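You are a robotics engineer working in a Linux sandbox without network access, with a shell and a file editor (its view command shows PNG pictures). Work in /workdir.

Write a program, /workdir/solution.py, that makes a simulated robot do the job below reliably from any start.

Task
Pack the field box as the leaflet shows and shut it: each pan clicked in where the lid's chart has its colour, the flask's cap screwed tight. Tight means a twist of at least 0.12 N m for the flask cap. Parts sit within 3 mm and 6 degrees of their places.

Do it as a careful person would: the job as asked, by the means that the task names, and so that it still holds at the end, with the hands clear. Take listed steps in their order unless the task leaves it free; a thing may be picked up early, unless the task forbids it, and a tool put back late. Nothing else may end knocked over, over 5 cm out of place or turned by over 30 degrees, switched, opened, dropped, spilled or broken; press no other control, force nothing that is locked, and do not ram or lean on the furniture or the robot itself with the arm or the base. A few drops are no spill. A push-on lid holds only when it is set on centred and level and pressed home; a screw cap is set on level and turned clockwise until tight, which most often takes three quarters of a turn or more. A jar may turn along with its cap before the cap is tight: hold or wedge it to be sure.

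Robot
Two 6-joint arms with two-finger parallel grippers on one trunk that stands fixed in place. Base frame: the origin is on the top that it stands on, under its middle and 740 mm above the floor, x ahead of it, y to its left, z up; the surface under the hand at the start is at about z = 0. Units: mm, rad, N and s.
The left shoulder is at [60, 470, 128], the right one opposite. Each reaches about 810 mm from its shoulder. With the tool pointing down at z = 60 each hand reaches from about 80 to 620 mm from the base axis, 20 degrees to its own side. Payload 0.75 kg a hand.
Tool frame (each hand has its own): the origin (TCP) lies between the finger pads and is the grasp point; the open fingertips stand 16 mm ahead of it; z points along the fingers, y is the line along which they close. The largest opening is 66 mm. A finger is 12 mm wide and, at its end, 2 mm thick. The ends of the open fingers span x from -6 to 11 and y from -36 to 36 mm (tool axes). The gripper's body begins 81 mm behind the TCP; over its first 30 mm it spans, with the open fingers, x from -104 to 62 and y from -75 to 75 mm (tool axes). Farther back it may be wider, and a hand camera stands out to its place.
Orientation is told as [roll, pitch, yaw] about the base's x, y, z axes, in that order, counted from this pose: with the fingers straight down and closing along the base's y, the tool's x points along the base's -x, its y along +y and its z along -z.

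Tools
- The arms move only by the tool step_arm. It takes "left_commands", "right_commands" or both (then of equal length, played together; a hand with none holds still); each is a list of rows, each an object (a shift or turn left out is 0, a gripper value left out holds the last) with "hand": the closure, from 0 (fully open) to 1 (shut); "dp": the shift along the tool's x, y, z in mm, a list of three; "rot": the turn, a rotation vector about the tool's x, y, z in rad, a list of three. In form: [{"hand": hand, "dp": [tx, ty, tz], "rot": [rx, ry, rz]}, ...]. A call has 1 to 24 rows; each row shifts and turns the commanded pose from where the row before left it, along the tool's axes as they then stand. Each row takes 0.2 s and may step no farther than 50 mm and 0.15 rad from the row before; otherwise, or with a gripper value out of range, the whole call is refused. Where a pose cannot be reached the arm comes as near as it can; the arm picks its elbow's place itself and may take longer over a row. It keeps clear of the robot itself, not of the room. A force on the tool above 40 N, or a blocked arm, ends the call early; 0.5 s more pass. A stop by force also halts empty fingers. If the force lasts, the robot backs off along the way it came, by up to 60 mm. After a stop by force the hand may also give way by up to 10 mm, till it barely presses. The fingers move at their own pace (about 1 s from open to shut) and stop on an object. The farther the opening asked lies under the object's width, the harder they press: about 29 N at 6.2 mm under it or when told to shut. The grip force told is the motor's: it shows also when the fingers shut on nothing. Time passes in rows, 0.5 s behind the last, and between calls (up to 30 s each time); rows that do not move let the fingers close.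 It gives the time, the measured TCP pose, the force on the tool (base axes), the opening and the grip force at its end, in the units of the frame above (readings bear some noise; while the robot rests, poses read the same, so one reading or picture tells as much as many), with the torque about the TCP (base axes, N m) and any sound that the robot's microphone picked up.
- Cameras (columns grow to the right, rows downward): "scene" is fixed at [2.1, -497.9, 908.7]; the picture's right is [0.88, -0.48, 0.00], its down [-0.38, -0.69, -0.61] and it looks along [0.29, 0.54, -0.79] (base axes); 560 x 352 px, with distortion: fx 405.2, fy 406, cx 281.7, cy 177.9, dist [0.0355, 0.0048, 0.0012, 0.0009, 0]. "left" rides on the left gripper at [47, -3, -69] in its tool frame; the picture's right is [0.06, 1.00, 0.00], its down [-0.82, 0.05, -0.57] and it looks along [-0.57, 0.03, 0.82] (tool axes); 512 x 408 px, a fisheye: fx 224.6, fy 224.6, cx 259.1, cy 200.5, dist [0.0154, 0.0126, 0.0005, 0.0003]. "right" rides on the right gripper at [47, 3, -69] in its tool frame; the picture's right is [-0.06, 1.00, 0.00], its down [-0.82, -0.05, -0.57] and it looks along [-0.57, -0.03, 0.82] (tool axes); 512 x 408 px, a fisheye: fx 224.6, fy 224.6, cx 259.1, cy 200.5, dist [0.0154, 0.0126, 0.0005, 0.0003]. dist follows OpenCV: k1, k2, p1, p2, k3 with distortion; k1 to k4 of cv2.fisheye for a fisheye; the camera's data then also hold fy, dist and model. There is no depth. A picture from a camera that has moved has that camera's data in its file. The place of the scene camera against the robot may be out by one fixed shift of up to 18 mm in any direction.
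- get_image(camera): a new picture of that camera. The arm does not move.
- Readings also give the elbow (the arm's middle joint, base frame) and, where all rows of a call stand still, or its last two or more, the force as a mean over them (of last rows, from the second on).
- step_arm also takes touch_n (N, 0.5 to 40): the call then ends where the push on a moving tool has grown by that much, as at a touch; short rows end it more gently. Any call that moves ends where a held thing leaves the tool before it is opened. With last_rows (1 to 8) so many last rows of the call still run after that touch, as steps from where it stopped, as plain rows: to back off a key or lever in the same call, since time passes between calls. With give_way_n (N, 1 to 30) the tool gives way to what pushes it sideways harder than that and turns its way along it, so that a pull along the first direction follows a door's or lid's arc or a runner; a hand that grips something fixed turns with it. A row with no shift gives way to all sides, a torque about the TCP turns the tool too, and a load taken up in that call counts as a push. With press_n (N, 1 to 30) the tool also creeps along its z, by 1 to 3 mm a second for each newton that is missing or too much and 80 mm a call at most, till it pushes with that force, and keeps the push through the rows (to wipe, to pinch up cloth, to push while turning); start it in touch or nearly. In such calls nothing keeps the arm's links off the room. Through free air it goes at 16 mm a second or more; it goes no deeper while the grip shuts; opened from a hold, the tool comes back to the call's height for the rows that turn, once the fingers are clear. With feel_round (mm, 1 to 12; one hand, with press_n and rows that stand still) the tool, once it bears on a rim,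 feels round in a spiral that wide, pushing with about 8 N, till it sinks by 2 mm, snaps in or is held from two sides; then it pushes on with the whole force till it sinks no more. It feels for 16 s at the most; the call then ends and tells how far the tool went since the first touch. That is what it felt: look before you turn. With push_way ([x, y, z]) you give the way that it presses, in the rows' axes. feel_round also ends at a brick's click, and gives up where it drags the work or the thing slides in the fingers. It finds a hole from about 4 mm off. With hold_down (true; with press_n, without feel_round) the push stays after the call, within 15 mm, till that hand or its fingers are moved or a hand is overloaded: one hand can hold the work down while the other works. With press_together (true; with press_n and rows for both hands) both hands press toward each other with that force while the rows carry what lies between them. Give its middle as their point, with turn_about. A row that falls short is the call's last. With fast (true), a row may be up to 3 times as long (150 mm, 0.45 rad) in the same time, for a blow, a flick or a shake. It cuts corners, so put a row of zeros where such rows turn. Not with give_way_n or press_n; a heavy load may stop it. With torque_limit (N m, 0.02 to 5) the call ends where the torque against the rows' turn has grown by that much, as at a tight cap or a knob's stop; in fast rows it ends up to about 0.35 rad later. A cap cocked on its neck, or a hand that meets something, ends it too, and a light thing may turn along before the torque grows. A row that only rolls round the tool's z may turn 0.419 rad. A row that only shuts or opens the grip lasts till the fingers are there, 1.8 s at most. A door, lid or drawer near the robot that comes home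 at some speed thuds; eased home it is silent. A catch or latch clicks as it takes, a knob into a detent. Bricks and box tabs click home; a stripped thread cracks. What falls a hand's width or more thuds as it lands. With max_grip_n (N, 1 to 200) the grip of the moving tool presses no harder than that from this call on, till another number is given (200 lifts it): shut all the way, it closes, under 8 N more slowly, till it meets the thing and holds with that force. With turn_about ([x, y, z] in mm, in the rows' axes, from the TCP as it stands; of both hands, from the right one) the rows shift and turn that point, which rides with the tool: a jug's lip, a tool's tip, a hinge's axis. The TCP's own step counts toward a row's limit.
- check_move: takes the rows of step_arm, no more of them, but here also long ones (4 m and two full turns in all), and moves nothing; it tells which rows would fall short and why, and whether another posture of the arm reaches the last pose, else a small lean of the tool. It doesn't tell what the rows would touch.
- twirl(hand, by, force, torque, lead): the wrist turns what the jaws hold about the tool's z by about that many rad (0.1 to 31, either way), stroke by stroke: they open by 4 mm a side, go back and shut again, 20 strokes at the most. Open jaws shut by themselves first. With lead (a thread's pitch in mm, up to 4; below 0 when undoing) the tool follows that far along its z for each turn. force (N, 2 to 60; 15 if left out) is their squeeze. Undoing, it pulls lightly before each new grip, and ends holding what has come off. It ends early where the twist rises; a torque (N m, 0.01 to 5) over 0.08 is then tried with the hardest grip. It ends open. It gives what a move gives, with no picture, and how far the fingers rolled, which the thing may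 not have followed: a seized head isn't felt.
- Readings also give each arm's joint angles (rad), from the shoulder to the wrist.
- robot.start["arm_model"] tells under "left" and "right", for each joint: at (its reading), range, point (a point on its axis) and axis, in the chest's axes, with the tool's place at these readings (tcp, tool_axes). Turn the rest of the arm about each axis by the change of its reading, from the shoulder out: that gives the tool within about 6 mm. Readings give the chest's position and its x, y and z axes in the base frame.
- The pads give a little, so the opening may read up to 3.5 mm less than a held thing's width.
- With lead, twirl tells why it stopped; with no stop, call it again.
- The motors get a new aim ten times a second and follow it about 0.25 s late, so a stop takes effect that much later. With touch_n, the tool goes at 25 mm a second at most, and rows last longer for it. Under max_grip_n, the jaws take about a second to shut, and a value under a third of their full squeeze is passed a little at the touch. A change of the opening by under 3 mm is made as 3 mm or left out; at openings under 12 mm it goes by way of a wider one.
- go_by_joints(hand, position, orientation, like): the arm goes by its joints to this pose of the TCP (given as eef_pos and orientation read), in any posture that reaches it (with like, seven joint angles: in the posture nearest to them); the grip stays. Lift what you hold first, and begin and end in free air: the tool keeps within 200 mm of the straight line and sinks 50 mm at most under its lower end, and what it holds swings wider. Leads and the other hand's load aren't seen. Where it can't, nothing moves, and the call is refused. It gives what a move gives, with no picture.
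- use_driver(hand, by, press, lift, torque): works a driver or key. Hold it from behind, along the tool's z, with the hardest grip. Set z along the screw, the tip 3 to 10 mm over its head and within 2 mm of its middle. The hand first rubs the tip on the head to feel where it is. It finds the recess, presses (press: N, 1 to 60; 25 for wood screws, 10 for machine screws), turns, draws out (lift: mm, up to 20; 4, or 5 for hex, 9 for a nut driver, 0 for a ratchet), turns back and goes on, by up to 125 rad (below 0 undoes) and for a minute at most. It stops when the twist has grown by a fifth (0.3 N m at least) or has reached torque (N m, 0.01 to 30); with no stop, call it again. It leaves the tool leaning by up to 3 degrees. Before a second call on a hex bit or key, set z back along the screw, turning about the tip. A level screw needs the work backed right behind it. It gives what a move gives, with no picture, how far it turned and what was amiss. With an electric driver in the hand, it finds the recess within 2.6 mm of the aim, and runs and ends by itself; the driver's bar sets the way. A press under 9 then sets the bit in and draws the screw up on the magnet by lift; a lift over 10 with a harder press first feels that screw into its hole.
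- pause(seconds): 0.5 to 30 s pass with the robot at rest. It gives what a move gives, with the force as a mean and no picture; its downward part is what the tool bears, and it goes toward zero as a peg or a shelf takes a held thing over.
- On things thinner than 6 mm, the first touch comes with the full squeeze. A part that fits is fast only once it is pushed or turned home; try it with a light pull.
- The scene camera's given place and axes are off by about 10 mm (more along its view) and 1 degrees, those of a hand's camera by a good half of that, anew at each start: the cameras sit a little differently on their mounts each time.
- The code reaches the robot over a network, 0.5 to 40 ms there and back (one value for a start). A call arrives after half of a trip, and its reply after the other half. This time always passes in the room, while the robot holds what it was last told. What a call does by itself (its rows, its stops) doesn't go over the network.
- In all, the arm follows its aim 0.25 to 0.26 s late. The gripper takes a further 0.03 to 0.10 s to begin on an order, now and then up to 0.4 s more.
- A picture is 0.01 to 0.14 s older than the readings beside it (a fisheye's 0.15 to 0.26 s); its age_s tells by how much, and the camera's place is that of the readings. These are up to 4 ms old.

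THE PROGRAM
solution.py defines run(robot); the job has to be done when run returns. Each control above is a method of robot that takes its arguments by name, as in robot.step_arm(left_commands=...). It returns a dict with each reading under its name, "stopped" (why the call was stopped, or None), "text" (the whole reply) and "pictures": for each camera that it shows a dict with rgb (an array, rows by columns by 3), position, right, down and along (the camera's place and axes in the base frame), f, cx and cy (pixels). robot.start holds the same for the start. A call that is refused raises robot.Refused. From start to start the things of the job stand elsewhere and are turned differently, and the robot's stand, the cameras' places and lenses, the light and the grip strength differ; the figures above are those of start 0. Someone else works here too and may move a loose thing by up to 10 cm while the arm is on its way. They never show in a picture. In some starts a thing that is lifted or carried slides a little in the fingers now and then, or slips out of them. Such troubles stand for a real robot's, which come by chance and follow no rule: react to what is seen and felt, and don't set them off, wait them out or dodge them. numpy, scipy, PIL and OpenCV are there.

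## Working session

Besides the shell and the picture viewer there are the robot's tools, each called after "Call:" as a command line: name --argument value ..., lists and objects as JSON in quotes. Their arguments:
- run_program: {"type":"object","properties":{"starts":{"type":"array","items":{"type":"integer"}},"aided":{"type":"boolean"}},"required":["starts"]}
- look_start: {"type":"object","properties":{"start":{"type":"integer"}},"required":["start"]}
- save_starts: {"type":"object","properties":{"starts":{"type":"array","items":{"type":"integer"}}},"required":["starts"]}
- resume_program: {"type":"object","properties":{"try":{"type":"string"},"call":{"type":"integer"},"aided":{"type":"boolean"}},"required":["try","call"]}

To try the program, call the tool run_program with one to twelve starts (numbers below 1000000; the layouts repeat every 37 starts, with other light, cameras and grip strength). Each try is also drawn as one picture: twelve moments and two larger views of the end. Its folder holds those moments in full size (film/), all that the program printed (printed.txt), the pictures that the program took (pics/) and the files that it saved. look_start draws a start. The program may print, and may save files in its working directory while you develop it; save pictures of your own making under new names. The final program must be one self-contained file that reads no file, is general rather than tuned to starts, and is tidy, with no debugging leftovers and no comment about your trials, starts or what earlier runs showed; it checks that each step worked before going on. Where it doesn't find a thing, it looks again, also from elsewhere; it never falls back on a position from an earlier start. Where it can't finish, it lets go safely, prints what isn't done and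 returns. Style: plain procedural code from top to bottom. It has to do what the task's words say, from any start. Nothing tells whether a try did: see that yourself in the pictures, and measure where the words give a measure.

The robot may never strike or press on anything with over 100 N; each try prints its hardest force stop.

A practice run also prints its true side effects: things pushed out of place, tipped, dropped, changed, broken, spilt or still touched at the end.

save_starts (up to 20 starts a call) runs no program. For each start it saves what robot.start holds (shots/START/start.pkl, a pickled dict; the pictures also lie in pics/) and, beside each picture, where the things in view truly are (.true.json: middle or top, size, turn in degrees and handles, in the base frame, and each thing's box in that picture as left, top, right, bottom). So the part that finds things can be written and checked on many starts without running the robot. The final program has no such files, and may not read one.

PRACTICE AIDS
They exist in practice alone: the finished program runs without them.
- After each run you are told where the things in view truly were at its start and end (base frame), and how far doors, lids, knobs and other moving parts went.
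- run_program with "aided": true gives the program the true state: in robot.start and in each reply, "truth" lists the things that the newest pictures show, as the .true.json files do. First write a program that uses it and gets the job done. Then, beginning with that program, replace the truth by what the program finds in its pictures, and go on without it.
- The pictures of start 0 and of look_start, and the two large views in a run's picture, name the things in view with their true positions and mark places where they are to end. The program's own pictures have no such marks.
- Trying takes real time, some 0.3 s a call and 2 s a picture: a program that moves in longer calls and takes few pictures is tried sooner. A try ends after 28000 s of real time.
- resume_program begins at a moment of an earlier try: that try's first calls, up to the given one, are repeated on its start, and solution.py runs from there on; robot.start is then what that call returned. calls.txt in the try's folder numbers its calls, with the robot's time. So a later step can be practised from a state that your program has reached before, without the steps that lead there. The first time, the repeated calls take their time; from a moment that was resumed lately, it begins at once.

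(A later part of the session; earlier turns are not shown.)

```bash
cd /workdir && cat src/a_math.py src/a_parts.py
```

```text
"""Pack the field box as its leaflet shows and shut it.

Lengths are in mm and angles in rad. A pose is a 4x4 matrix. The box's frame has
its origin on the table under the box's middle, x to the right as seen from the
front and y toward the hinge. A part's frame has its origin under the part's
middle and x along its length.
"""
import contextlib
import functools
import itertools
import operator

import cv2
import numpy as np
from scipy.ndimage import gaussian_filter1d, map_coordinates
from scipy.optimize import linear_sum_assignment
from scipy.spatial.transform import Rotation

inv = np.linalg.inv
norm = np.linalg.norm
first = operator.itemgetter(0)
PI = np.pi
HANDS = ("left", "right")

# Everything that the program learns while it runs.
W = {}


class Trouble(Exception):
    """A step did not work."""


# ---------------------------------------------------------------- geometry

def rot_x(a):
    c, s = np.cos(a), np.sin(a)
    return np.array([[1, 0, 0], [0, c, -s], [0, s, c]])


def rot_y(a):
    c, s = np.cos(a), np.sin(a)
    return np.array([[c, 0, s], [0, 1, 0], [-s, 0, c]])


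def rot_z(a):
    c, s = np.cos(a), np.sin(a)
    return np.array([[c, -s, 0], [s, c, 0], [0, 0, 1]])


def pose(R=None, t=(0, 0, 0)):
    T = np.eye(4)
    if R is not None:
        T[:3, :3] = R
    T[:3, 3] = t
    return T


def flat(x, y, yaw, z=0.0):
    return pose(rot_z(yaw), (x, y, z))


def turn_of(R):
    return Rotation.from_matrix(R).as_rotvec()


def turned(v):
    return cv2.Rodrigues(np.asarray(v, float))[0]


def from_vector(x):
    return pose(turned(x[3:6]), x[:3])


def to_vector(T):
    return np.r_[T[:3, 3], turn_of(T[:3, :3])]


def apply(T, points):
    return np.asarray(points, float) @ T[:3, :3].T + T[:3, 3]


def shifted(T, d):
    return pose(T[:3, :3], T[:3, 3] + d)


def raised(T, dz):
    return shifted(T, np.array([0, 0, dz]))


def yaw_of(T):
    return np.arctan2(T[1, 0], T[0, 0])


def tilt_of(T):
    return np.arccos(np.clip(abs(T[2, 2]), 0, 1))


def wrap(a, period=2 * PI):
    return (a + period / 2) % period - period / 2


def unit(v):
    return v / (norm(v, axis=-1, keepdims=True) + 1e-12)


def solve(residuals, x, prior, scale, rounds=4):
    """Robust Gauss-Newton fit. `prior` holds the spreads of x about zero.

    Returns x and its information matrix without the prior.
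    """
    x = np.array(x, float)
    prior = np.asarray(prior, float)
    for _ in range(rounds):
        r = residuals(x)
        J = np.stack([(residuals(x + d) - r) / d.sum() for d in np.diag(prior * 1e-4)], 1)
        weight = 1 / (scale ** 2 + r ** 2)
        info = J.T @ (J * weight[:, None])
        x -= np.linalg.solve(info + np.diag(prior ** -2), J.T @ (r * weight) + x / prior ** 2)
    return x, info


# -------------------------------------------------------------- kinematics

SHOULDER = {"left": np.array([60, 470, 127.9]), "right": np.array([60, -470, 127.9])}
DOWN = np.diag([-1.0, 1, -1])
UPPER_ARM, CRANK = np.hypot(59.55, 300), np.arctan2(59.55, 300)
FOREARM, WRIST_TO_TCP, TCP_TO_TIP = 300.0, 199.7, 16.0
TIP = pose(t=(0, 0, TCP_TO_TIP))
JOINT_LOW = np.array([-2.9, -1.7, 0.36, -2.6, 0.25, -2.9])
JOINT_HIGH = np.array([2.9, 1.18, 3.0, 2.6, 2.1, 2.9])


def arm_points(shoulder, q):
    """The elbow, the wrist and the pose of the fingertips' middle."""
    R = rot_z(q[0]) @ rot_y(q[1])
    elbow = shoulder + R @ [59.55, 0, 300]
    R = R @ rot_y(q[2])
    wrist = elbow + R[:, 2] * FOREARM
    R = R @ rot_z(q[3]) @ rot_y(q[4]) @ rot_z(q[5])
    return elbow, wrist, pose(R, wrist + R[:, 2] * (WRIST_TO_TCP + TCP_TO_TIP))


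def forward(shoulder, q):
    return arm_points(shoulder, q)[2]


def backward(shoulder, T):
    """The joint angles, elbow up, that put the fingertips at T."""
    w = T[:3, 3] - (WRIST_TO_TCP + TCP_TO_TIP) * T[:3, 2] - shoulder
    swing = np.arctan2(w[1], w[0])
    cosine = (w @ w - UPPER_ARM ** 2 - FOREARM ** 2) / (2 * UPPER_ARM * FOREARM)
    bend = np.arccos(np.clip(cosine, -1, 1))
    lean = np.arctan2(np.hypot(w[0], w[1]), w[2]) - np.arctan2(
        FOREARM * np.sin(bend), UPPER_ARM + FOREARM * np.cos(bend))
    M = (rot_z(swing) @ rot_y(lean + bend)).T @ T[:3, :3]
    return np.array([swing, lean - CRANK, bend + CRANK, np.arctan2(M[1, 2], M[0, 2]),
                     np.arccos(np.clip(M[2, 2], -1, 1)), np.arctan2(M[2, 1], -M[2, 0])])


def read_pose(hand, reply):
    R = Rotation.from_euler("xyz", reply[hand + "_orientation"]).as_matrix() @ DOWN
    return pose(R, reply[hand + "_eef_pos"]) @ TIP


def read_joints(hand, reply):
    return backward(SHOULDER[hand], read_pose(hand, reply))


# W["state"] holds what the pictures have taught: for each arm its true joint angles
# minus their readings and the shift of its shoulder, then the box's x, y and yaw.
ARM_SPREAD = [0.025, 0.02, 0.025, 0.05, 0.04, 0.05, 6, 6, 2]


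def offsets(hand, state=None):
    return (W["state"] if state is None else state)[9 * HANDS.index(hand):][:6]


def shoulder_of(hand, state=None):
    return SHOULDER[hand] + (W["state"] if state is None else state)[9 * HANDS.index(hand) + 6:][:3]


def box_pose(state=None):
    return flat(*(W["state"] if state is None else state)[18:])


def pose_at(hand, q):
    return forward(shoulder_of(hand), q)


def joints_for(hand, T):
    return backward(shoulder_of(hand), T)


def joints(hand):
    return read_joints(hand, W["reply"]) + offsets(hand)


def tips(hand):
    return pose_at(hand, joints(hand))


# ----------------------------------------------------------------- cameras

def project(lens, points):
    """Pixels of points given in a fisheye camera's frame."""
    k = lens["dist"]
    x, y, z = points[..., 0], points[..., 1], points[..., 2]
    r = np.hypot(x, y) + 1e-9
    a = np.arctan2(r, z)
    s = a * a
    gain = a * (1 + s * (k[0] + s * (k[1] + s * (k[2] + s * k[3])))) / r
    return np.stack([lens["cx"] + lens["f"] * gain * x, lens["cy"] + lens["fy"] * gain * y], -1)


def sample(image, pixels):
    """Bilinear samples of a float image at an array of pixels."""
    at = [pixels[..., 1], pixels[..., 0]]
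    if image.ndim == 2:
        return map_coordinates(image, at, order=1, mode="nearest")
    return np.stack([sample(image[..., c], pixels) for c in range(image.shape[2])], -1)


def along(a, b, count):
    """Marks spread over a line. A mark is a point and the line's direction there."""
    a, b = np.array(a, float), np.array(b, float)
    points = a + (b - a) * ((np.arange(count) + 0.5) / count)[:, None]
    return np.c_[points, np.tile(unit(b - a), (count, 1))]


def outline(x0, x1, y0, y1, z, spacing, corner=2.0):
    """Marks on a level rectangle, anticlockwise."""
    marks = []
    corners = np.array([[x0, y0, z], [x1, y0, z], [x1, y1, z], [x0, y1, z]], float)
    for a, b in zip(corners, np.roll(corners, -1, 0)):
        inset = corner * unit(b - a)
        marks.append(along(a + inset, b - inset, max(2, int(norm(b - a) / spacing))))
    return np.vstack(marks)


def ring(x, y, z, radius, count):
    """Marks on a level circle, anticlockwise."""
    a = np.arange(count) * 2 * PI / count
    return np.c_[x + radius * np.cos(a), y + radius * np.sin(a), 0 * a + z, -np.sin(a), np.cos(a), 0 * a]


def silhouette(points, eye, spacing=3.0):
    """Marks on the outline that a convex body shows to the eye, anticlockwise."""
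    axis = unit(points.mean(0) - eye)
    right = unit(np.cross(axis, np.eye(3)[abs(axis).argmin()]))
    seen = (points - eye) @ np.c_[right, np.cross(axis, right), axis]
    hull = points[cv2.convexHull((seen[:, :2] / seen[:, 2:]).astype(np.float32),
                                 clockwise=True, returnPoints=False)[:, 0]]
    sides = np.roll(hull, -1, 0) - hull
    ends = np.cumsum(norm(sides, axis=1))
    way = np.arange(spacing / 2, ends[-1], spacing)
    k = np.searchsorted(ends, way)
    return np.c_[hull[k] + sides[k] - unit(sides[k]) * (ends[k] - way)[:, None], unit(sides[k])]


def moved(T, marks):
    return np.c_[apply(T, marks[:, :3]), marks[:, 3:] @ T[:3, :3].T]


def line_pixels(lens, marks):
    """Pixels of marks given in the camera's frame, and the normals to their right."""
    pixels = project(lens, marks[:, :3])
    d = unit(project(lens, marks[:, :3] + 0.3 * marks[:, 3:]) - pixels)
    return pixels, np.c_[-d[:, 1], d[:, 0]]


def line_errors(lens, marks, found):
    pixels, normals = line_pixels(lens, marks)
    return ((found - pixels) * normals).sum(1)


def trace(lens, image, marks, reach, ridge=False):
    """Looks up to `reach` mm to either side of each mark for a bright ridge or a rising edge.

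    Returns the pixels found and their contrast.
    """
    pixels, normals = line_pixels(lens, marks)
    scale = lens["f"] / norm(marks[:, :3], axis=1, keepdims=True)
    across, lengthwise = normals * scale, normals[:, ::-1] * [1, -1] * scale
    steps = np.arange(-reach - 4, reach + 4.01, 0.2)
    line = pixels[:, None] + steps[None, :, None] * across[:, None]
    profile = np.mean([sample(image, line + s * lengthwise[:, None]) for s in (-2, -1, 0, 1, 2)], 0)
    sigma = 5 * max(1.1 if ridge else 0.4, 1 / np.median(scale))
    if ridge:
        response = -gaussian_filter1d(profile - profile.mean(1, keepdims=True), sigma, order=2) * sigma ** 2
    else:
        response = gaussian_filter1d(profile, sigma, order=1) * sigma
    before, middle, after = response[:, :-2], response[:, 1:-1], response[:, 2:]
    peak = (middle >= before) & (middle > after) & (abs(steps[1:-1]) <= reach)
    k = np.where(peak, middle, -np.inf).argmax(1)
    a, b, c = (r[np.arange(len(k)), k] for r in (before, middle, after))
    offset = steps[k + 1] + 0.1 * np.clip((a - c) / (a - 2 * b + c - 1e-9), -1, 1)
    return pixels + offset[:, None] * across, np.where(peak.any(1), b, 0)


# -------------------------------------------------------------- the things

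def grid(x0, x1, y0, y1, z0=0, z1=0, spacing=1.0):
    """Points that fill a block."""
    axes = [np.linspace(a, b, int(np.ceil((b - a) / spacing)) + 1) for a, b in ((x0, x1), (y0, y1), (z0, z1))]
    return np.stack(np.meshgrid(*axes), -1).reshape(-1, 3)


def rounded_block(length, width, height, radius):
    ball = unit(grid(-1, 1, -1, 1, -1, 1, 0.7)) * radius
    corners = np.array(list(itertools.product((-1, 1), repeat=3))) * (np.array([length, width, height]) / 2 - radius)
    return (corners[:, None] + ball).reshape(-1, 3) + [0, 0, height / 2]


def rod(sections, z):
    """A round body along x, from (x, radius) sections."""
    return np.vstack([ring(0, 0, x, radius, 24)[:, [2, 0, 1]] + [0, 0, z] for x, radius in sections])


def blob(length, width, x=0.0, gap=2.0):
    """A pattern: points inside a rectangle, and points round it."""
    around = grid(-length / 2 - gap - 5, length / 2 + gap + 5, -width / 2 - gap - 5, width / 2 + gap + 5)
    around = around[(abs(around[:, :2]) > [length / 2 + gap, width / 2 + gap]).any(1)]
    return grid(1 - length / 2, length / 2 - 1, 1 - width / 2, width / 2 - 1) + [x, 0, 0], around + [x, 0, 0]


def lines(marks):
    """Points all along the lines that marks stand for."""
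    return np.vstack([marks[:, :3] + k * marks[:, 3:] for k in range(-4, 5)])


def sides(a, b, count):
    """Marks on a line and on its mirror image across the x axis."""
    mirror = np.array([1, -1, 1])
    return np.vstack([along(a, b, count), along(mirror * b, mirror * a, count)])


def tube_ring(x, width, height):
    """Marks round the tube, which lies with its cap a little up."""
    points = apply(pose(rot_y(-0.12), (0, 0, 6.2)), ring(0, 0, 0, 1, 24)[:, [2, 0, 1]] * [0, width, height] + [x, 0, 0])
    return np.c_[points, unit(np.roll(points, -1, 0) - np.roll(points, 1, 0))]


def rib_marks():
    """The middle lines of the ribs round the box's sockets."""
    marks = []
    edges = np.array([-112.8, -86.7, -59.7, -32.7, -5.7, 20.4])
    for near, far in ((22.6, 57.7), (-27.7, 7.4)):
        marks += [along((x, near + 3, 7), (x, far - 3, 7), 4) for x in edges]
        marks += [along((a + 3, y, 7), (b - 3, y, 7), 3) for a, b in zip(edges, edges[1:]) for y in (near, far)]
    for socket in ((42.9, 69.2, -13.4, 65.6, 8.5), (84.1, 124.4, -28.5, 3.9, 8.5),
                   (62.9, 107.1, -65.3, -43.3, 8.3), (81.1, 127.9, 18.9, 65.7, 11)):
        marks.append(outline(*socket, 8, 3))
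    return np.vstack(marks)


BACKWARD = np.array([1, 1, 1, -1, -1, -1])
RIBS = rib_marks()
WALL_FEET = outline(-130.3, 130.3, -70, 70, 5, 10, 4) * BACKWARD
WELL_RIMS = np.vstack([outline(-65, 65, -25, 25, 11, 6, 3)] + [along((x, -22, 11), (x, 22, 11), 8) for x in (-22, 22)])
WELL_WALLS = np.vstack([outline(x - 18.5, x + 18.5, -22.5, 22.5, 11, 6, 3) for x in (-44, 0, 44)])
WELL_ENDS = np.vstack([along((x + 20 * s, -21 * s, 11), (x + 20 * s, 21 * s, 11), 7) for x in (-44, 0, 44) for s in (1, -1)])
TUBE = [tube_ring(*size) for size in ((-28, 10.65, 2.4), (5.9, 8.8, 5.8), (13.8, 7.85, 5.9),
                                      (22.6, 6.6, 6.6), (22.6, 5.5, 5.5), (35.5, 5.5, 5.5))]
FLOOR, TRAY_FLOOR, LID_OPEN = 5.0, 4.0, np.radians(107.4)
TRAY_HALF = np.array([134, 124])
PAN_SOCKETS = [flat(-100.2 + 27 * i, y, PI / 2, FLOOR) for y in (40.15, -10.15) for i in range(5)]
CHART = np.array([[-88.4 + 44.2 * i, y, 27.1] for y in (-101.35, -48.75) for i in range(5)])
PATCHES = np.vstack([outline(x - 15.45, x + 15.45, y - 19.45, y + 19.45, z, 7) for x, y, z in CHART]) * BACKWARD
LID_DEPTH, REST_HEIGHT, CLEAR_OF_RIBS = 31.0, 8.5, 10.0
# The cap's height on the flask when it is set on and when it is tight, and its thread.
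CAP_ON, CAP_DOWN, PITCH = 22.5, 18.0, 3.0

# A colour is a hue in degrees with the ranges of its saturation and of its brightness against white.
BLACK, WHITE = (None, (0, 0.17), (0, 0.52)), (None, (0, 0.17), (0.7, 9))
PAINTS = {"lemon": (55, (0.3, 1), (0.7, 9)), "tangerine": (20, (0.45, 1), (0.88, 9)),
          "vermilion": (0, (0.46, 1), (0.6, 9)), "opera": (-30, (0.25, 1), (0.6, 9)),
          "mauve": (-89, (0.28, 1), (0.3, 9)), "azure": (-132, (0.35, 1), (0.4, 9)),
          "lagoon": (-177, (0.42, 1), (0.4, 9)), "leaf green": (116, (0.33, 1), (0.3, 9)),
          "earth brown": (19, (0.25, 1), (0.25, 0.88)), "black": BLACK}
TRAY_RIM = (-135, (0.15, 1), (0.15, 1.1))

# size: length, width, height.  turns: in how many ways round it is the same.
# colour, pattern, level: what it is searched by, and at what height.  trim: further colours and patterns.
# body: a convex body of that colour.  edges, ridges: lines on it.  These are fitted.
# repeats: shifts and turns by which these nearly meet themselves.
# badge: points of another colour, which tell it from its likes and the one end from the other.
# grips: (axis along which the fingers close, place along x, opening, cost).
# askew: further grips, with the angle by which they turn the part as they close.
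# hold: the height of the fingertips above its bottom.  squeeze: the grip force.
# seat: its place in the box.  entry: how far above its seat it meets the box.
PARTS = {name + " pan": dict(
    size=(32, 22, 13), turns=2, colour=colour, pattern=blob(29, 19), level=13,
    body=grid(-14.65, 14.65, -9.63, 9.63, 13, 13, 99), grips=[(0, 0, 32, 0), (1, 0, 22, 3)],
    hold=6.0, squeeze=200, seat=None, entry=3.0) for name, colour in PAINTS.items()}
PANS = list(PARTS)
PARTS.update({
    "flask": dict(
        size=(42, 42, 27), turns=4, colour=(-152, (0.25, 0.6), (0.2, 9)), pattern=blob(42, 42, gap=5), level=13,
        body=rounded_block(41.5, 41.5, 18, 2), edges=ring(0, 0, 27, 12.5, 24), grips=[(0, 0, 42, 0), (1, 0, 42, 0)],
        hold=7.5, squeeze=200, seat=flat(104.5, 42.3, 0, FLOOR), entry=6.5),
    "cap": dict(
        size=(36, 36, 11), turns=12, colour=BLACK, pattern=blob(30, 30, gap=6), level=8,
        body=np.vstack([ring(0, 0, z, 17.85, 48)[:, :3] for z in (0, 11)]), grips=[(0, 0, 36, 0)],
        hold=3.5, squeeze=200, seat=None, entry=5.0),
    "sponge": dict(
        size=(36, 28, 22), turns=2, colour=(45, (0.3, 1), (0.3, 9)), pattern=blob(36, 28, gap=6), level=13,
        body=rounded_block(35.3, 27.3, 22.5, 3), grips=[(0, 0, 36, 0), (1, 0, 28, 0)],
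        hold=9.0, squeeze=8, seat=flat(104.25, -12.3, 0, FLOOR), entry=5.0),
    "tube": dict(
        size=(72, 22, 16), turns=1, colour=(-147, (0.1, 0.5), (0.15, 0.65)), level=11,
        pattern=(grid(7, 12, -5, 5), np.vstack([grid(-26, 1, -7, 7), grid(17, 22, -5, 5)])),
        trim=[(WHITE, (grid(-25, 2, -6, 6), np.vstack([grid(7, 12, -5, 5), grid(26, 34, -3, 3)]))),
              (BLACK, (grid(26, 34, -3, 3), np.vstack([grid(-25, 2, -6, 6), grid(25, 35, 9, 14), grid(25, 35, -14, -9)])))],
        repeats=[(0.6, -5, 0.25), (0.6, 5, -0.25)], badge=(grid(25, 33, -2, 2, 14.5, 14.5), BLACK),
        grips=[(1, 0, 18, 0), (1, 12, 16, 1), (1, 29, 11, 4)],
        askew=[(1, 9, 17, 7 + 2 * skew ** 2, skew) for skew in (0.5, -0.5, 0.8, -0.8, 1, -1)],
        hold=2.5, squeeze=12, seat=flat(56.05, 26.6, PI / 2, FLOOR), entry=6.5),
    "brush": dict(
        size=(135, 11, 11), turns=1, colour=(1, (0.35, 1), (0.2, 9)), pattern=blob(104, 10, -15.5), level=14,
        body=rod([(-67.5, 3.3), (-65.5, 5.3), (33, 5.45), (35, 4)], 5.5),
        edges=along((35, -2.5, 10.5), (35, 2.5, 10.5), 4), repeats=[(-32.5, 0, PI)],
        badge=(grid(38, 46, -2.5, 2.5, 8, 8), (47, (0.3, 1), (0.1, 9))),
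        grips=[(1, 0, 11, 0), (1, -50, 11, 1), (1, 12, 11, 0.3)],
        hold=1.5, squeeze=200, seat=flat(-45.4, -52.4, 0, 10), entry=6.0),
    "eraser": dict(
        size=(40, 18, 16), turns=2, colour=(4, (0.18, 0.45), (0.4, 9)), pattern=blob(40, 18, gap=5), level=10,
        body=rounded_block(40, 18, 16, 1.5), grips=[(0, 0, 40, 0), (1, 0, 18, 0)],
        hold=7.0, squeeze=15, seat=flat(85, -54.3, 0, FLOOR), entry=5.0),
    "insert": dict(
        size=(162, 52, 11), turns=2, colour=None, pattern=(lines(WELL_RIMS), lines(WELL_WALLS)), level=11,
        ridges=sides((-63, 25, 11), (63, 25, 11), 14), edges=WELL_ENDS,
        repeats=[(44, 0, 0), (-44, 0, 0)], badge=(grid(-60, 60, -18, 18, 5, 5, 6), WHITE),
        grips=[(1, 0, 52, 0), (1, 22, 52, 0.5), (1, -22, 52, 0.5)],
        hold=3.0, squeeze=200, seat=flat(-46.2, 14.6, 0, FLOOR + 13), entry=14.0),
})


def solid(name, T, x0, x1, y0, y1, z0, z1):
    low, high = np.array([x0, y0, z0], float), np.array([x1, y1, z1], float)
    return name, T @ pose(t=(low + high) / 2), (high - low) / 2


def part_solids(name, T, grown=0.0):
    x, y, z = np.array(PARTS[name]["size"]) / [2, 2, 1] + grown
    if name == "flask":
        return [solid(name, T, -x, x, -y, y, 0, z - 9), solid(name, T, -14, 14, -14, 14, 0, z)]
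    return [solid(name, T, -x, x, -y, y, 0, z)]


def lid_pose(angle):
    """The lid's frame: on the hinge, with y and z as the box has them when it is shut."""
    return box_pose() @ pose(rot_x(-angle), (0, 74.5, 13))


def lid_solids():
    T = lid_pose(W["lid"])
    return [solid("lid", T, *block) for block in (
        (-133, 133, -147, 0, 28, 31), (-133, 133, -148, -144, 0, 31), (-133, 133, -4, -1, 0, 31),
        (-133, -130, -147, 0, 0, 31), (130, 133, -147, 0, 0, 31), (-20, 20, -155, -147, 2, 14))]


def place_of(name):
    """Where a part was last seen. Parts in the box are kept in the box's frame."""
    return box_pose() @ W["boxed"][name] if name in W["boxed"] else W["loose"].get(name)


def mark_missing(name, near):
    """Notes that a part is no longer where it was, and where to look for it first."""
    W["loose"].pop(name, None)
    W["boxed"].pop(name, None)
    W["hints"][name] = np.array(near[:2])


def same_way_round(name, T, like):
    """Of the poses in which a part looks the same, the one turned most like another."""
    turns = PARTS[name]["turns"]
    return min((T @ flat(0, 0, 2 * PI * k / turns) for k in range(turns)),
               key=lambda X: abs(wrap(yaw_of(X) - yaw_of(like))))


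def levelled(T):
    return flat(*T[:2, 3], yaw_of(T), T[2, 3])


def furniture():
    """The table and what stands round the work."""
    here, (x, y) = np.eye(4), TRAY_HALF
    solids = [solid("table", here, -500, 900, -900, 900, -50, 0), solid("pole", here, -60, 60, -60, 60, 0, 900)]
    for base in (flat(*shoulder_of(hand)[:2], k * PI / 4) for hand in HANDS for k in range(4)):
        solids += [solid("base", base, -102, 102, -42, 42, 0, 70), solid("base", base, -74, 74, -31, 31, 0, 190)]
    for T in W["trays"]:
        solids += [solid("tray", T, *block, 0, 12) for block in (
            (-x, x, -y, 7 - y), (-x, x, y - 7, y), (-x, 7 - x, -y, y), (x - 7, x, -y, y))]
    if W["trays"]:
        corners = apply(max(W["trays"], key=lambda T: T[1, 3]), grid(-x, x, -y, y, spacing=999))
        near, far = corners.min(0), corners.max(0)
        solids += [solid("leaflet", pose(rot_y(0.52), (far[0] + 16, near[1], 0)), 0, 300, -440, 115, -50, 320),
                   solid("wall", here, -500, 900, far[1] + 90, 900, 0, 900)]
    if W["rests"] is not None:
        solids += [solid("rests", W["rests"], k - 5, k + 5, -13, 13, -REST_HEIGHT, 5) for k in (-30, 30)]
    return solids


def support(point):
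    """The height of the table, tray or box at a point."""
    if W["lid"] is not None and (abs(apply(inv(box_pose()), point)[:2]) < [130, 70]).all():
        return FLOOR
    return TRAY_FLOOR * any((abs(apply(inv(T), point)[:2]) < TRAY_HALF).all() for T in W["trays"])
```

```bash
cd /workdir && cat src/b_vision.py
```

```text
# ------------------------------------------------------------------ seeing

FINGER_UP = np.array([0.199, 0.436, -1])
FINGER_DOWN = np.array([-0.353, 0.095, -1])


def finger_corners(opening):
    """For each finger the ends of its tip and the edges that rise from them."""
    for side in (1, -1):
        mirror = np.array([1, side, 1])
        yield (side, mirror * [9.1, opening / 2 + 1.7, 0], mirror * FINGER_UP,
               mirror * [-0.8, opening / 2, 0], mirror * FINGER_DOWN)


def finger_marks(opening):
    marks = []
    for side, outer, up, inner, down in finger_corners(opening):
        lines = np.vstack([along(outer + 30 * up, outer + 2 * up, 10),
                           along(inner + [7.5, 0, 0], inner + [1.5, 0, 0], 6),
                           along(inner + 2 * down, inner + 35 * down, 10)])
        marks.append(lines * [1, 1, 1, side, side, side])
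    return np.vstack(marks)


def view_of(hand, picture, reply):
    rgb = np.asarray(picture["rgb"], np.float32)
    return {"hand": hand, "lens": {k: picture[k] for k in ("f", "fy", "cx", "cy", "dist")},
            "rgb": rgb, "grey": np.log(rgb.mean(2) + 4), "pale": np.log(rgb.min(2) + 25),
            "opening": reply[hand + "_width"], "joints": read_joints(hand, reply)}


def look(hand):
    return view_of(hand, W["robot"].get_image(camera=hand)["pictures"][hand], W["reply"])


def tips_in(view, state=None):
    hand = view["hand"]
    return forward(shoulder_of(hand, state), view["joints"] + offsets(hand, state))


def camera_in(view):
    return tips_in(view) @ W[view["hand"]]["mount"]


def find_mount(hand, views):
    """Finds where the camera sits on the hand from the outlines of the fingers."""
    picture = W["robot"].start["pictures"][hand]
    axes = Rotation.from_matrix(np.array([picture[k] for k in ("right", "down", "along")]).T).as_matrix()
    given = inv(read_pose(hand, W["robot"].start)) @ pose(axes, picture["position"])
    shifts = np.array(list(itertools.product(np.arange(-18, 18.1, 1.5), repeat=3)))
    score = 0
    for view in views:
        marks = finger_marks(view["opening"])
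        normals = line_pixels(view["lens"], moved(inv(given), marks))[1]
        pixels = project(view["lens"], apply(inv(given), marks[:, :3] - shifts[:, None]))
        grey = cv2.GaussianBlur(view["grey"], (0, 0), 1.5)
        score += np.clip(sample(grey, pixels + 2 * normals) - sample(grey, pixels - 2 * normals), -0.2, 0.3).mean(1)

    def mount(x):
        return shifted(given @ pose(turned(x[3:])), x[:3])

    def marks_at(x, view):
        return moved(inv(mount(x)), finger_marks(view["opening"]))

    x = np.r_[shifts[score.argmax()], 0, 0, 0]
    for reach in (2.5, 1.5, 1.0):
        seen = [trace(v["lens"], np.sqrt(v["rgb"].mean(2)), marks_at(x, v), reach) for v in views]
        x = solve(lambda y: np.concatenate([line_errors(v["lens"], marks_at(y, v), found)[contrast > 0.15]
                                            for v, (found, contrast) in zip(views, seen)]),
                  x, [5, 5, 6, 0.008, 0.008, 0.008], 0.4)[0]
    W[hand]["mount"] = mount(x)


def open_pixels(view):
    """A mask of the picture without the fingers and the dark border."""
    if "open" not in view:
        lens, camera = view["lens"], inv(W[view["hand"]]["mount"])
        mask = np.zeros(view["grey"].shape, np.uint8)
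        cv2.circle(mask, (int(lens["cx"]), int(lens["cy"])), 246, 1, -1)
        rise = np.linspace(0, 1, 20)[:, None]
        for side, outer, up, inner, down in finger_corners(view["opening"]):
            rim = np.vstack([(outer + 75 * rise * up)[::-1], inner + 95 * rise * down])
            pixels = np.vstack([project(lens, apply(camera, rim)), [[lens["cx"] + side * 400, 500]]])
            cv2.fillPoly(mask, [np.round(pixels).astype(np.int32)], 0)
        view["open"] = cv2.erode(mask, np.ones((7, 7), np.uint8), borderValue=0).astype(np.float32)
    return view["open"]


def hidden(eye, points, solids):
    """Which points lie behind one of the solids, seen from the eye."""
    behind = np.zeros(len(points), bool)
    for _, T, half in solids:
        start, ends = apply(inv(T), eye), apply(inv(T), points)
        a, b = (-half - start) / (ends - start + 1e-9), (half - start) / (ends - start + 1e-9)
        enters, leaves = np.minimum(a, b).max(1), np.maximum(a, b).min(1)
        behind |= (enters < leaves) & (enters < 1) & (leaves > 0)
    return behind


def in_sight(view, camera, points, solids=()):
    pixels = project(view["lens"], apply(inv(camera), points))
    return (sample(open_pixels(view), pixels) > 0.99) & ~hidden(camera[:3, 3], points, solids)


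def balanced(view):
    """The picture without its colour cast."""
    if "balanced" not in view:
        pixels = cv2.blur(view["rgb"], (3, 3))[open_pixels(view) > 0] + 3
        pixels = pixels[pixels.max(1) < 252]
        pixels = pixels[pixels.min(1) >= np.percentile(pixels.min(1), 90)]
        view["balanced"] = (view["rgb"] + 3) / np.median(pixels / pixels.mean(1, keepdims=True), 0)
    return view["balanced"]


def white_of(view):
    return np.percentile(balanced(view)[::4, ::4].min(2), 97)


def hue_axis(hue):
    return np.cos(np.radians(hue - np.array([0, 120, 240], np.float32))) / 1.5


def likeness(rgb, white, colour):
    """How well each pixel has a colour, from 0 to 1."""
    hue, saturations, values = colour
    top = rgb.max(-1) + 1e-3
    result = 1
    for measure, (low, high) in ((1 - rgb.min(-1) / top, saturations), (top / white, values)):
        result = result * np.clip(0.5 + np.minimum(measure - low if low else 1, high - measure) / 0.08, 0, 1)
    if hue is not None:
        off = np.arctan2(rgb @ hue_axis(hue + 90), rgb @ hue_axis(hue))
        result = result * np.clip(2 - abs(off) / 0.12, 0, 1)
    return result


def contrast_image(view, colour):
    """An image that is darker on things of this colour than round them."""
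    rgb = balanced(view)
    weights = np.full(3, 1 / 3) if colour[0] is None else -hue_axis(colour[0])
    return rgb @ weights.astype(np.float32) / np.percentile(rgb[::4, ::4], 85)


# --------------------------------------------------------------- searching

MAP_STEP = 1.25


def map_of(view, centre, reach, level):
    """The picture laid onto a level plane round a point, as a map whose rows follow y."""
    x, y = (c + np.arange(-reach, reach, MAP_STEP) for c in centre[:2])
    points = np.stack(np.broadcast_arrays(x[None], y[:, None], level), -1)
    camera = camera_in(view)
    pixels = project(view["lens"], apply(inv(camera), points)).astype(np.float32)
    rgb, seen = (cv2.remap(image, pixels, None, cv2.INTER_LINEAR) for image in (balanced(view), open_pixels(view)))
    seen = (seen > 0.99) & (norm(points[..., :2] - camera[:2, 3], axis=-1) < 1.5 * camera[2, 3])
    solids = [s for s in furniture() if s[0] in ("leaflet", "base")]
    if W["lid"] is not None:
        solids.append(solid("lid", lid_pose(W["lid"]), -136, 136, -151, 3, -3, LID_DEPTH + 3))
    coarse = points[::4, ::4]
    behind = hidden(camera[:3, 3], coarse.reshape(-1, 3), solids).reshape(coarse.shape[:2])
    seen &= ~behind.repeat(4, 0).repeat(4, 1)[:len(y), :len(x)]
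    rgb = cv2.GaussianBlur(rgb, (0, 0), 0.7)
    white = cv2.blur(cv2.dilate(rgb.min(2) * seen, np.ones((45, 45))), (11, 11))
    return {"x": x, "y": y, "rgb": rgb, "white": np.maximum(white, 0.75 * white_of(view)), "seen": seen}


def ridges_in(plan):
    """Thin bright lines on a plain ground, from -1 to 1."""
    grey, rgb = np.log(plan["rgb"].mean(2) + 1), cv2.GaussianBlur(plan["rgb"], (0, 0), 2)
    ridges = cv2.GaussianBlur(grey, (0, 0), 0.9) - cv2.GaussianBlur(grey, (0, 0), 3)
    return np.clip(ridges / 0.03, -1, 1) * (rgb.max(2) < 1.2 * rgb.min(2))


def search(plan, layers, yaws):
    """For each yaw the best score of a pattern on a map with its x, y and yaw, the best first.

    A layer of the pattern is an image, its value where nothing is seen, and the points that
    count for and against it.
    """
    half = int(max(norm(np.vstack(points)[:, :2], axis=1).max() for _, _, points in layers) / MAP_STEP) + 2
    images = [np.where(plan["seen"], image, unseen).astype(np.float32) for image, unseen, _ in layers]
    matches = []
    for yaw in yaws:
        scores = 0
        for image, (_, _, pattern) in zip(images, layers):
            kernel = np.zeros((2 * half + 1,) * 2, np.float32)
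            for points, sign in zip(pattern, (1, -1)):
                cells = np.round(points @ rot_z(yaw).T / MAP_STEP).astype(int) + half
                np.add.at(kernel, (cells[:, 1], cells[:, 0]), sign / len(points))
            scores += cv2.filter2D(image, -1, kernel, borderType=cv2.BORDER_REPLICATE)
        _, score, _, (i, j) = cv2.minMaxLoc(scores)
        matches.append((score / len(layers), plan["x"][i], plan["y"][j], yaw))
    return sorted(matches, reverse=True)


def search_tray(view):
    """The score and pose of the tray under the camera."""
    plan = map_of(view, camera_in(view)[:3, 3], 260, 12)
    rim = cv2.GaussianBlur(likeness(plan["rgb"], plan["white"], TRAY_RIM), (0, 0), 1.5)
    pattern = [lines(outline(-x, x, -y, y, 0, 8, 15)) for x, y in (TRAY_HALF, TRAY_HALF - 8)]
    score, *place = search(plan, [(rim, 0, pattern)], np.radians(np.arange(-90, 90, 2)))[0]
    return score, flat(*place)


def badge_share(view, T, points, colour):
    """How many of the points of a part at T have a colour. Hidden ones count a little."""
    camera, points = camera_in(view), apply(T, points)
    rgb = sample(balanced(view), project(view["lens"], apply(inv(camera), points)))
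    return np.where(in_sight(view, camera, points), likeness(rgb, white_of(view), colour), 0.25).mean()


def find_part(view, plan, name):
    """How well a part is seen on a map of a picture, from 0 to 1, and its pose."""
    part, best, tried = PARTS[name], (0, None), []
    period = 2 * PI / part["turns"]
    for x, y in W["wrong"].get(name, [])[1:]:
        plan = dict(plan, seen=plan["seen"] & (np.hypot(plan["x"] - x, plan["y"][:, None] - y) > 20))
    layers = [(ridges_in(plan), 0, pattern) if colour is None
              else (likeness(plan["rgb"], plan["white"], colour), 0.3, pattern)
              for colour, pattern in [(part["colour"], part["pattern"])] + part.get("trim", [])]
    if (abs(layers[0][0]) * plan["seen"]).sum() < 20:
        return best
    for score, x, y, yaw in search(plan, layers, np.arange(0, period, min(0.2, 6 / part["size"][0]))):
        if score < 0.5 or len(tried) == 5 or best[0] > 0.9:
            break
        if all(np.hypot(x - a, y - b) > 10 or abs(wrap(yaw - c, period)) > 0.45 for a, b, c in tried):
            tried.append((x, y, yaw))
            for shift in [(0, 0, 0)] + part.get("repeats", []):
                T, share = fit_lying(view, name, flat(x, y, yaw, support([x, y, 0])) @ flat(*shift))
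                if "badge" in part:
                    share *= min(1, 0.45 + badge_share(view, T, *part["badge"]))
                best = max(best, (0.7 * share + 0.3 * min(score, 1), T), key=first)
    return best


# ----------------------------------------------------------------- fitting

BLUR = 1.0


def tube_features(eye, on_dark):
    """Marks on the tube's rings and flanks, as far as they show to an eye in its own frame."""
    def arc(marks, least):
        middle = marks[:, :3].mean(0)
        return marks[unit(marks[:, :3] - middle) @ unit((eye - middle) * [0, 1, 1]) > least]

    def flanks(a, b, spacing):
        marks = silhouette(np.vstack([a, b])[:, :3], eye, spacing)
        return marks[(abs(marks[:, 3]) > 0.9) & (abs(marks[:, :1] - [a[0, 0], b[0, 0]]).min(1) > 1)]

    tail, body_end, band_end, shoulder, cap_foot, cap_top = TUBE
    return np.vstack([arc(body_end, 0.5), arc(band_end, 0.5) * BACKWARD,
                      arc(cap_foot, 0.6) if eye[0] > cap_foot[0, 0] else arc(shoulder, 0.8),
                      flanks(tail, body_end, 3) * BACKWARD if on_dark else flanks(body_end, band_end, 1.5)]
                     + [flanks(cap_foot, cap_top, 2.2)] * int(eye[0] > -10))


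def part_features(view, name, eye, on_dark, scale=1):
    """Groups of (marks, image, is a ridge) that a part shows to an eye in its own frame."""
    part = PARTS[name]
    if name == "tube":
        return [(tube_features(eye, on_dark), view["grey"], False)]
    groups = [(part[kind], view["grey"], kind == "ridges") for kind in ("edges", "ridges") if kind in part]
    if "body" in part:
        groups.append((silhouette(part["body"] * scale, eye), contrast_image(view, part["colour"]), False))
    return groups


def count_of(groups):
    return sum(len(marks) for marks, _, _ in groups)


def fit(lens, groups, seen_from, y, reaches):
    """Fits a pose with six standard normal parameters to the lines in a picture.

    Returns the parameters, their information, and how many marks were met.
    """
    def errors(y):
        T = seen_from(y)
        return np.concatenate([line_errors(lens, moved(T, marks), found)[contrast > 0.02]
                               for (marks, _, _), (found, contrast) in zip(groups, traced)])

    for reach in reaches:
        traced = [trace(lens, image, moved(seen_from(y), marks), reach, ridge) for marks, image, ridge in groups]
        y, info = solve(errors, y, np.ones(6), reach / 2.5)
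    middle = apply(seen_from(y), np.vstack([g[0] for g in groups])[:, :3].mean(0))
    return y, info, (abs(errors(y)) < max(BLUR, 0.75 * lens["f"] / norm(middle))).sum()


def best_shift(lens, groups, seen_from, reach):
    """The level shift of the marks, up to `reach`, with which they meet a picture's lines best."""
    shifts = grid(-reach, reach, -reach, reach, spacing=1.2)
    score = 0
    for marks, image, ridge in groups:
        marks = moved(seen_from, marks)
        across = line_pixels(lens, marks)[1] * lens["f"] / norm(marks[:, :3], axis=1, keepdims=True)
        pixels = project(lens, marks[:, :3] + (shifts @ seen_from[:3, :3].T)[:, None])
        image = cv2.GaussianBlur(image, (0, 0), 1.0)
        before, after = (sample(image, pixels + s * across) for s in ((-2.5, 2.5) if ridge else (-1, 1)))
        response = sample(image, pixels) - np.maximum(before, after) if ridge else after - before
        score += np.clip(response / 0.1, 0, 1).sum(1)
    return shifts[(score * (1 - 0.1 * (norm(shifts, axis=1) / reach) ** 2)).argmax()]


def in_view(view, T, groups, solids):
    """The groups, in a frame at T, without the marks that are hidden."""
    groups = [(marks[in_sight(view, camera_in(view), apply(T, marks[:, :3]), solids)], image, ridge)
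              for marks, image, ridge in groups]
    return [g for g in groups if len(g[0])]


def fit_part(view, name, T, spread, reaches=(5, 3, 1.5), held=False, least=0.4):
    """Fits a part near the pose T. Returns its pose and the share of its marks that were met.

    `spread` is how far it may be off, in its own axes or, if it is held, in the hand's.
    If fewer than the share `least` of its marks are in sight, those that lack count as missed.
    """
    camera, share, scale = camera_in(view), 0, 1
    middle = pose((inv(T) @ tips_in(view))[:3, :3] if held else None, (0, 0, PARTS[name]["size"][2] / 2))
    if held and name == "sponge":
        scale = np.where(abs(middle[:3, 1]) > 0.7, (view["opening"] + 0.3) / np.array(PARTS[name]["size"]), 1)
    start, y, on_dark = T @ middle, np.zeros(6), held or support(T[:3, 3]) != TRAY_FLOOR

    def placed(y):
        return start @ from_vector(y * spread) @ inv(middle)

    for reaches in (reaches, reaches[1:]):
        groups = part_features(view, name, apply(inv(placed(y)), camera[:3, 3]), on_dark, scale)
        total = count_of(groups)
        groups = in_view(view, placed(y), groups, lid_solids() + covers(name))
        if not groups:
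            return T, 0
        y, _, met = fit(view["lens"], groups, lambda y: inv(camera) @ placed(y), y, reaches)
        share = met / max(count_of(groups), least * total)
    return placed(y), share


def fit_lying(view, name, T):
    """Fits a part that lies near the pose T. One that has fallen may lie on top of something, or aslant."""
    if name == "brush" and (W["rests"] is None or norm((T - W["rests"])[:2, 3]) < 40):
        T = raised(T, REST_HEIGHT)
    depth = 0.5 if name == "brush" or camera_in(view)[2, 3] > 200 else 2
    found, share = fit_part(view, name, T, [5, 5, depth, 0.01, 0.01, 0.3])
    if name in W["fallen"] and share < 0.8:
        other, more = fit_part(view, name, T, [6, 6, 10, 0.2, 0.2, 0.3])
        if more > share + 0.1 and other[2, 3] > T[2, 3] - 3:
            return other, more
    return levelled(found), share


def covers(name):
    """The packed parts that may hide a part, but for pans from each other."""
    return [s for other in W["boxed"] if other != name and not (other in PANS and name in PANS)
            for s in part_solids(other, place_of(other), 0.5 if other in PANS else 2.5)]


def box_features(view):
    """The ribs, walls, chart and packed parts that should be in plain sight, in the box's frame."""
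    box, held = box_pose(), W[view["hand"]]["held"]
    eye = apply(inv(box), camera_in(view)[:3, 3])
    solids = lid_solids() + (part_solids(held[0], tips_in(view) @ held[1], 1.5) if held else [])
    facing = ((eye - WALL_FEET[:, :3]) * np.cross(WALL_FEET[:, 3:], [0, 0, 1])).sum(1) > 0.3 * eye[2]
    ribs, walls = (marks[norm(marks[:, :2] - eye[:2], axis=1) < 2 * eye[2]] for marks in (RIBS, WALL_FEET[facing]))
    groups = in_view(view, box, [(ribs, view["grey"], True), (walls, view["grey"], False)],
                     sum((part_solids(name, place_of(name), 2.5) for name in W["boxed"]), solids))
    others = in_view(view, box, [(moved(inv(box) @ lid_pose(W["lid"]), PATCHES), view["pale"], False)], solids)
    for name, T in W["boxed"].items():
        if "body" in PARTS[name] and norm(T[:2, 3] - eye[:2]) < 2 * eye[2]:
            marks = silhouette(apply(T, PARTS[name]["body"]), eye, 2 if name in PANS else 6)
            others += in_view(view, box, [(marks, contrast_image(view, PARTS[name]["colour"]), False)], solids + covers(name))
    every = 1 + count_of(others) // 120
    return groups + [(marks[::every], image, ridge) for marks, image, ridge in others]


def fit_box(view, place=None):
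    """Fits the box in a picture, where it was last seen or at a new x, y and yaw.

    Returns the share of its marks that were met, the pose of the fingertips in its frame, and
    W["state"] and W["spread"] as this fit would refine them.
    """
    state, spread, mount = W["state"], W["spread"].copy(), W[view["hand"]]["mount"]
    spread[18:, 18:] += np.diag([0.4, 0.4, 0.002] if place is None else [20, 20, 0.1]) ** 2
    if place is not None:
        state = np.r_[state[:18], place]
    known, W["state"] = W["state"], state
    groups = box_features(view)
    W["state"] = known
    total = count_of(groups)
    if total < 20:
        return 0, None, state, spread
    expected = inv(box_pose(state)) @ tips_in(view)
    slopes = np.stack([to_vector(inv(expected) @ inv(box_pose(state + d)) @ tips_in(view, state + d)) / 1e-5
                       for d in np.eye(len(state)) * 1e-5], 1)
    root = np.linalg.cholesky(slopes @ spread @ slopes.T + np.diag([1, 1, 0.7, 0.004, 0.004, 0.005]) ** 2)
    start = shifted(expected, -best_shift(view["lens"], groups, inv(expected @ mount), 12))
    y, info, met = fit(view["lens"], groups, lambda y: inv(expected @ from_vector(root @ y) @ mount),
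                       inv(root) @ to_vector(inv(expected) @ start), (4, 3, 2, 1.4))
    note("  box", int(met), total, y, place)  #dev
    gain = spread @ slopes.T @ inv(root).T
    return (met / max(total, 30 if place is None else 70), expected @ from_vector(root @ y), state + gain @ y,
            spread - gain @ (np.eye(6) - inv(np.eye(6) + info / 2)) @ gain.T)


def box_guesses(view, centre, yaws):
    """Places at which a picture may show the box: by the pattern of its ribs, then by its packed parts."""
    lid, W["lid"] = W["lid"], None
    floor, tops = map_of(view, centre, 290, 7), map_of(view, centre, 290, 18)
    W["lid"] = lid
    yield search(floor, [(ridges_in(floor), 0, [lines(RIBS)])], yaws)[0][1:]
    for name in W["boxed"]:
        quality, T = find_part(view, tops, name)
        if quality > 0.7 and name != "cap":
            box = same_way_round(name, T, place_of(name)) @ inv(W["boxed"][name])
            yield np.r_[box[:2, 3], yaw_of(box)]


def find_box(view, centre=None, yaws=None):
    """Finds the box in a picture, and refines the arm's offsets and the box's place with it.

    Returns the box's pose as this arm sees it, or None.
    """
    best = (0,)
    if centre is None:
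        best, centre, yaws = fit_box(view), W["state"][18:20], W["state"][20] + np.radians(np.arange(-40, 41, 2))
    if best[0] < 0.8:
        for place in box_guesses(view, centre, yaws):
            other = fit_box(view, place)
            best = other if other[0] > best[0] + 0.07 else best
            if best[0] >= 0.8:
                break
    if best[0] < 0.65:
        return None
    W["state"], W["spread"] = best[2:]
    return tips_in(view) @ inv(best[1])
```

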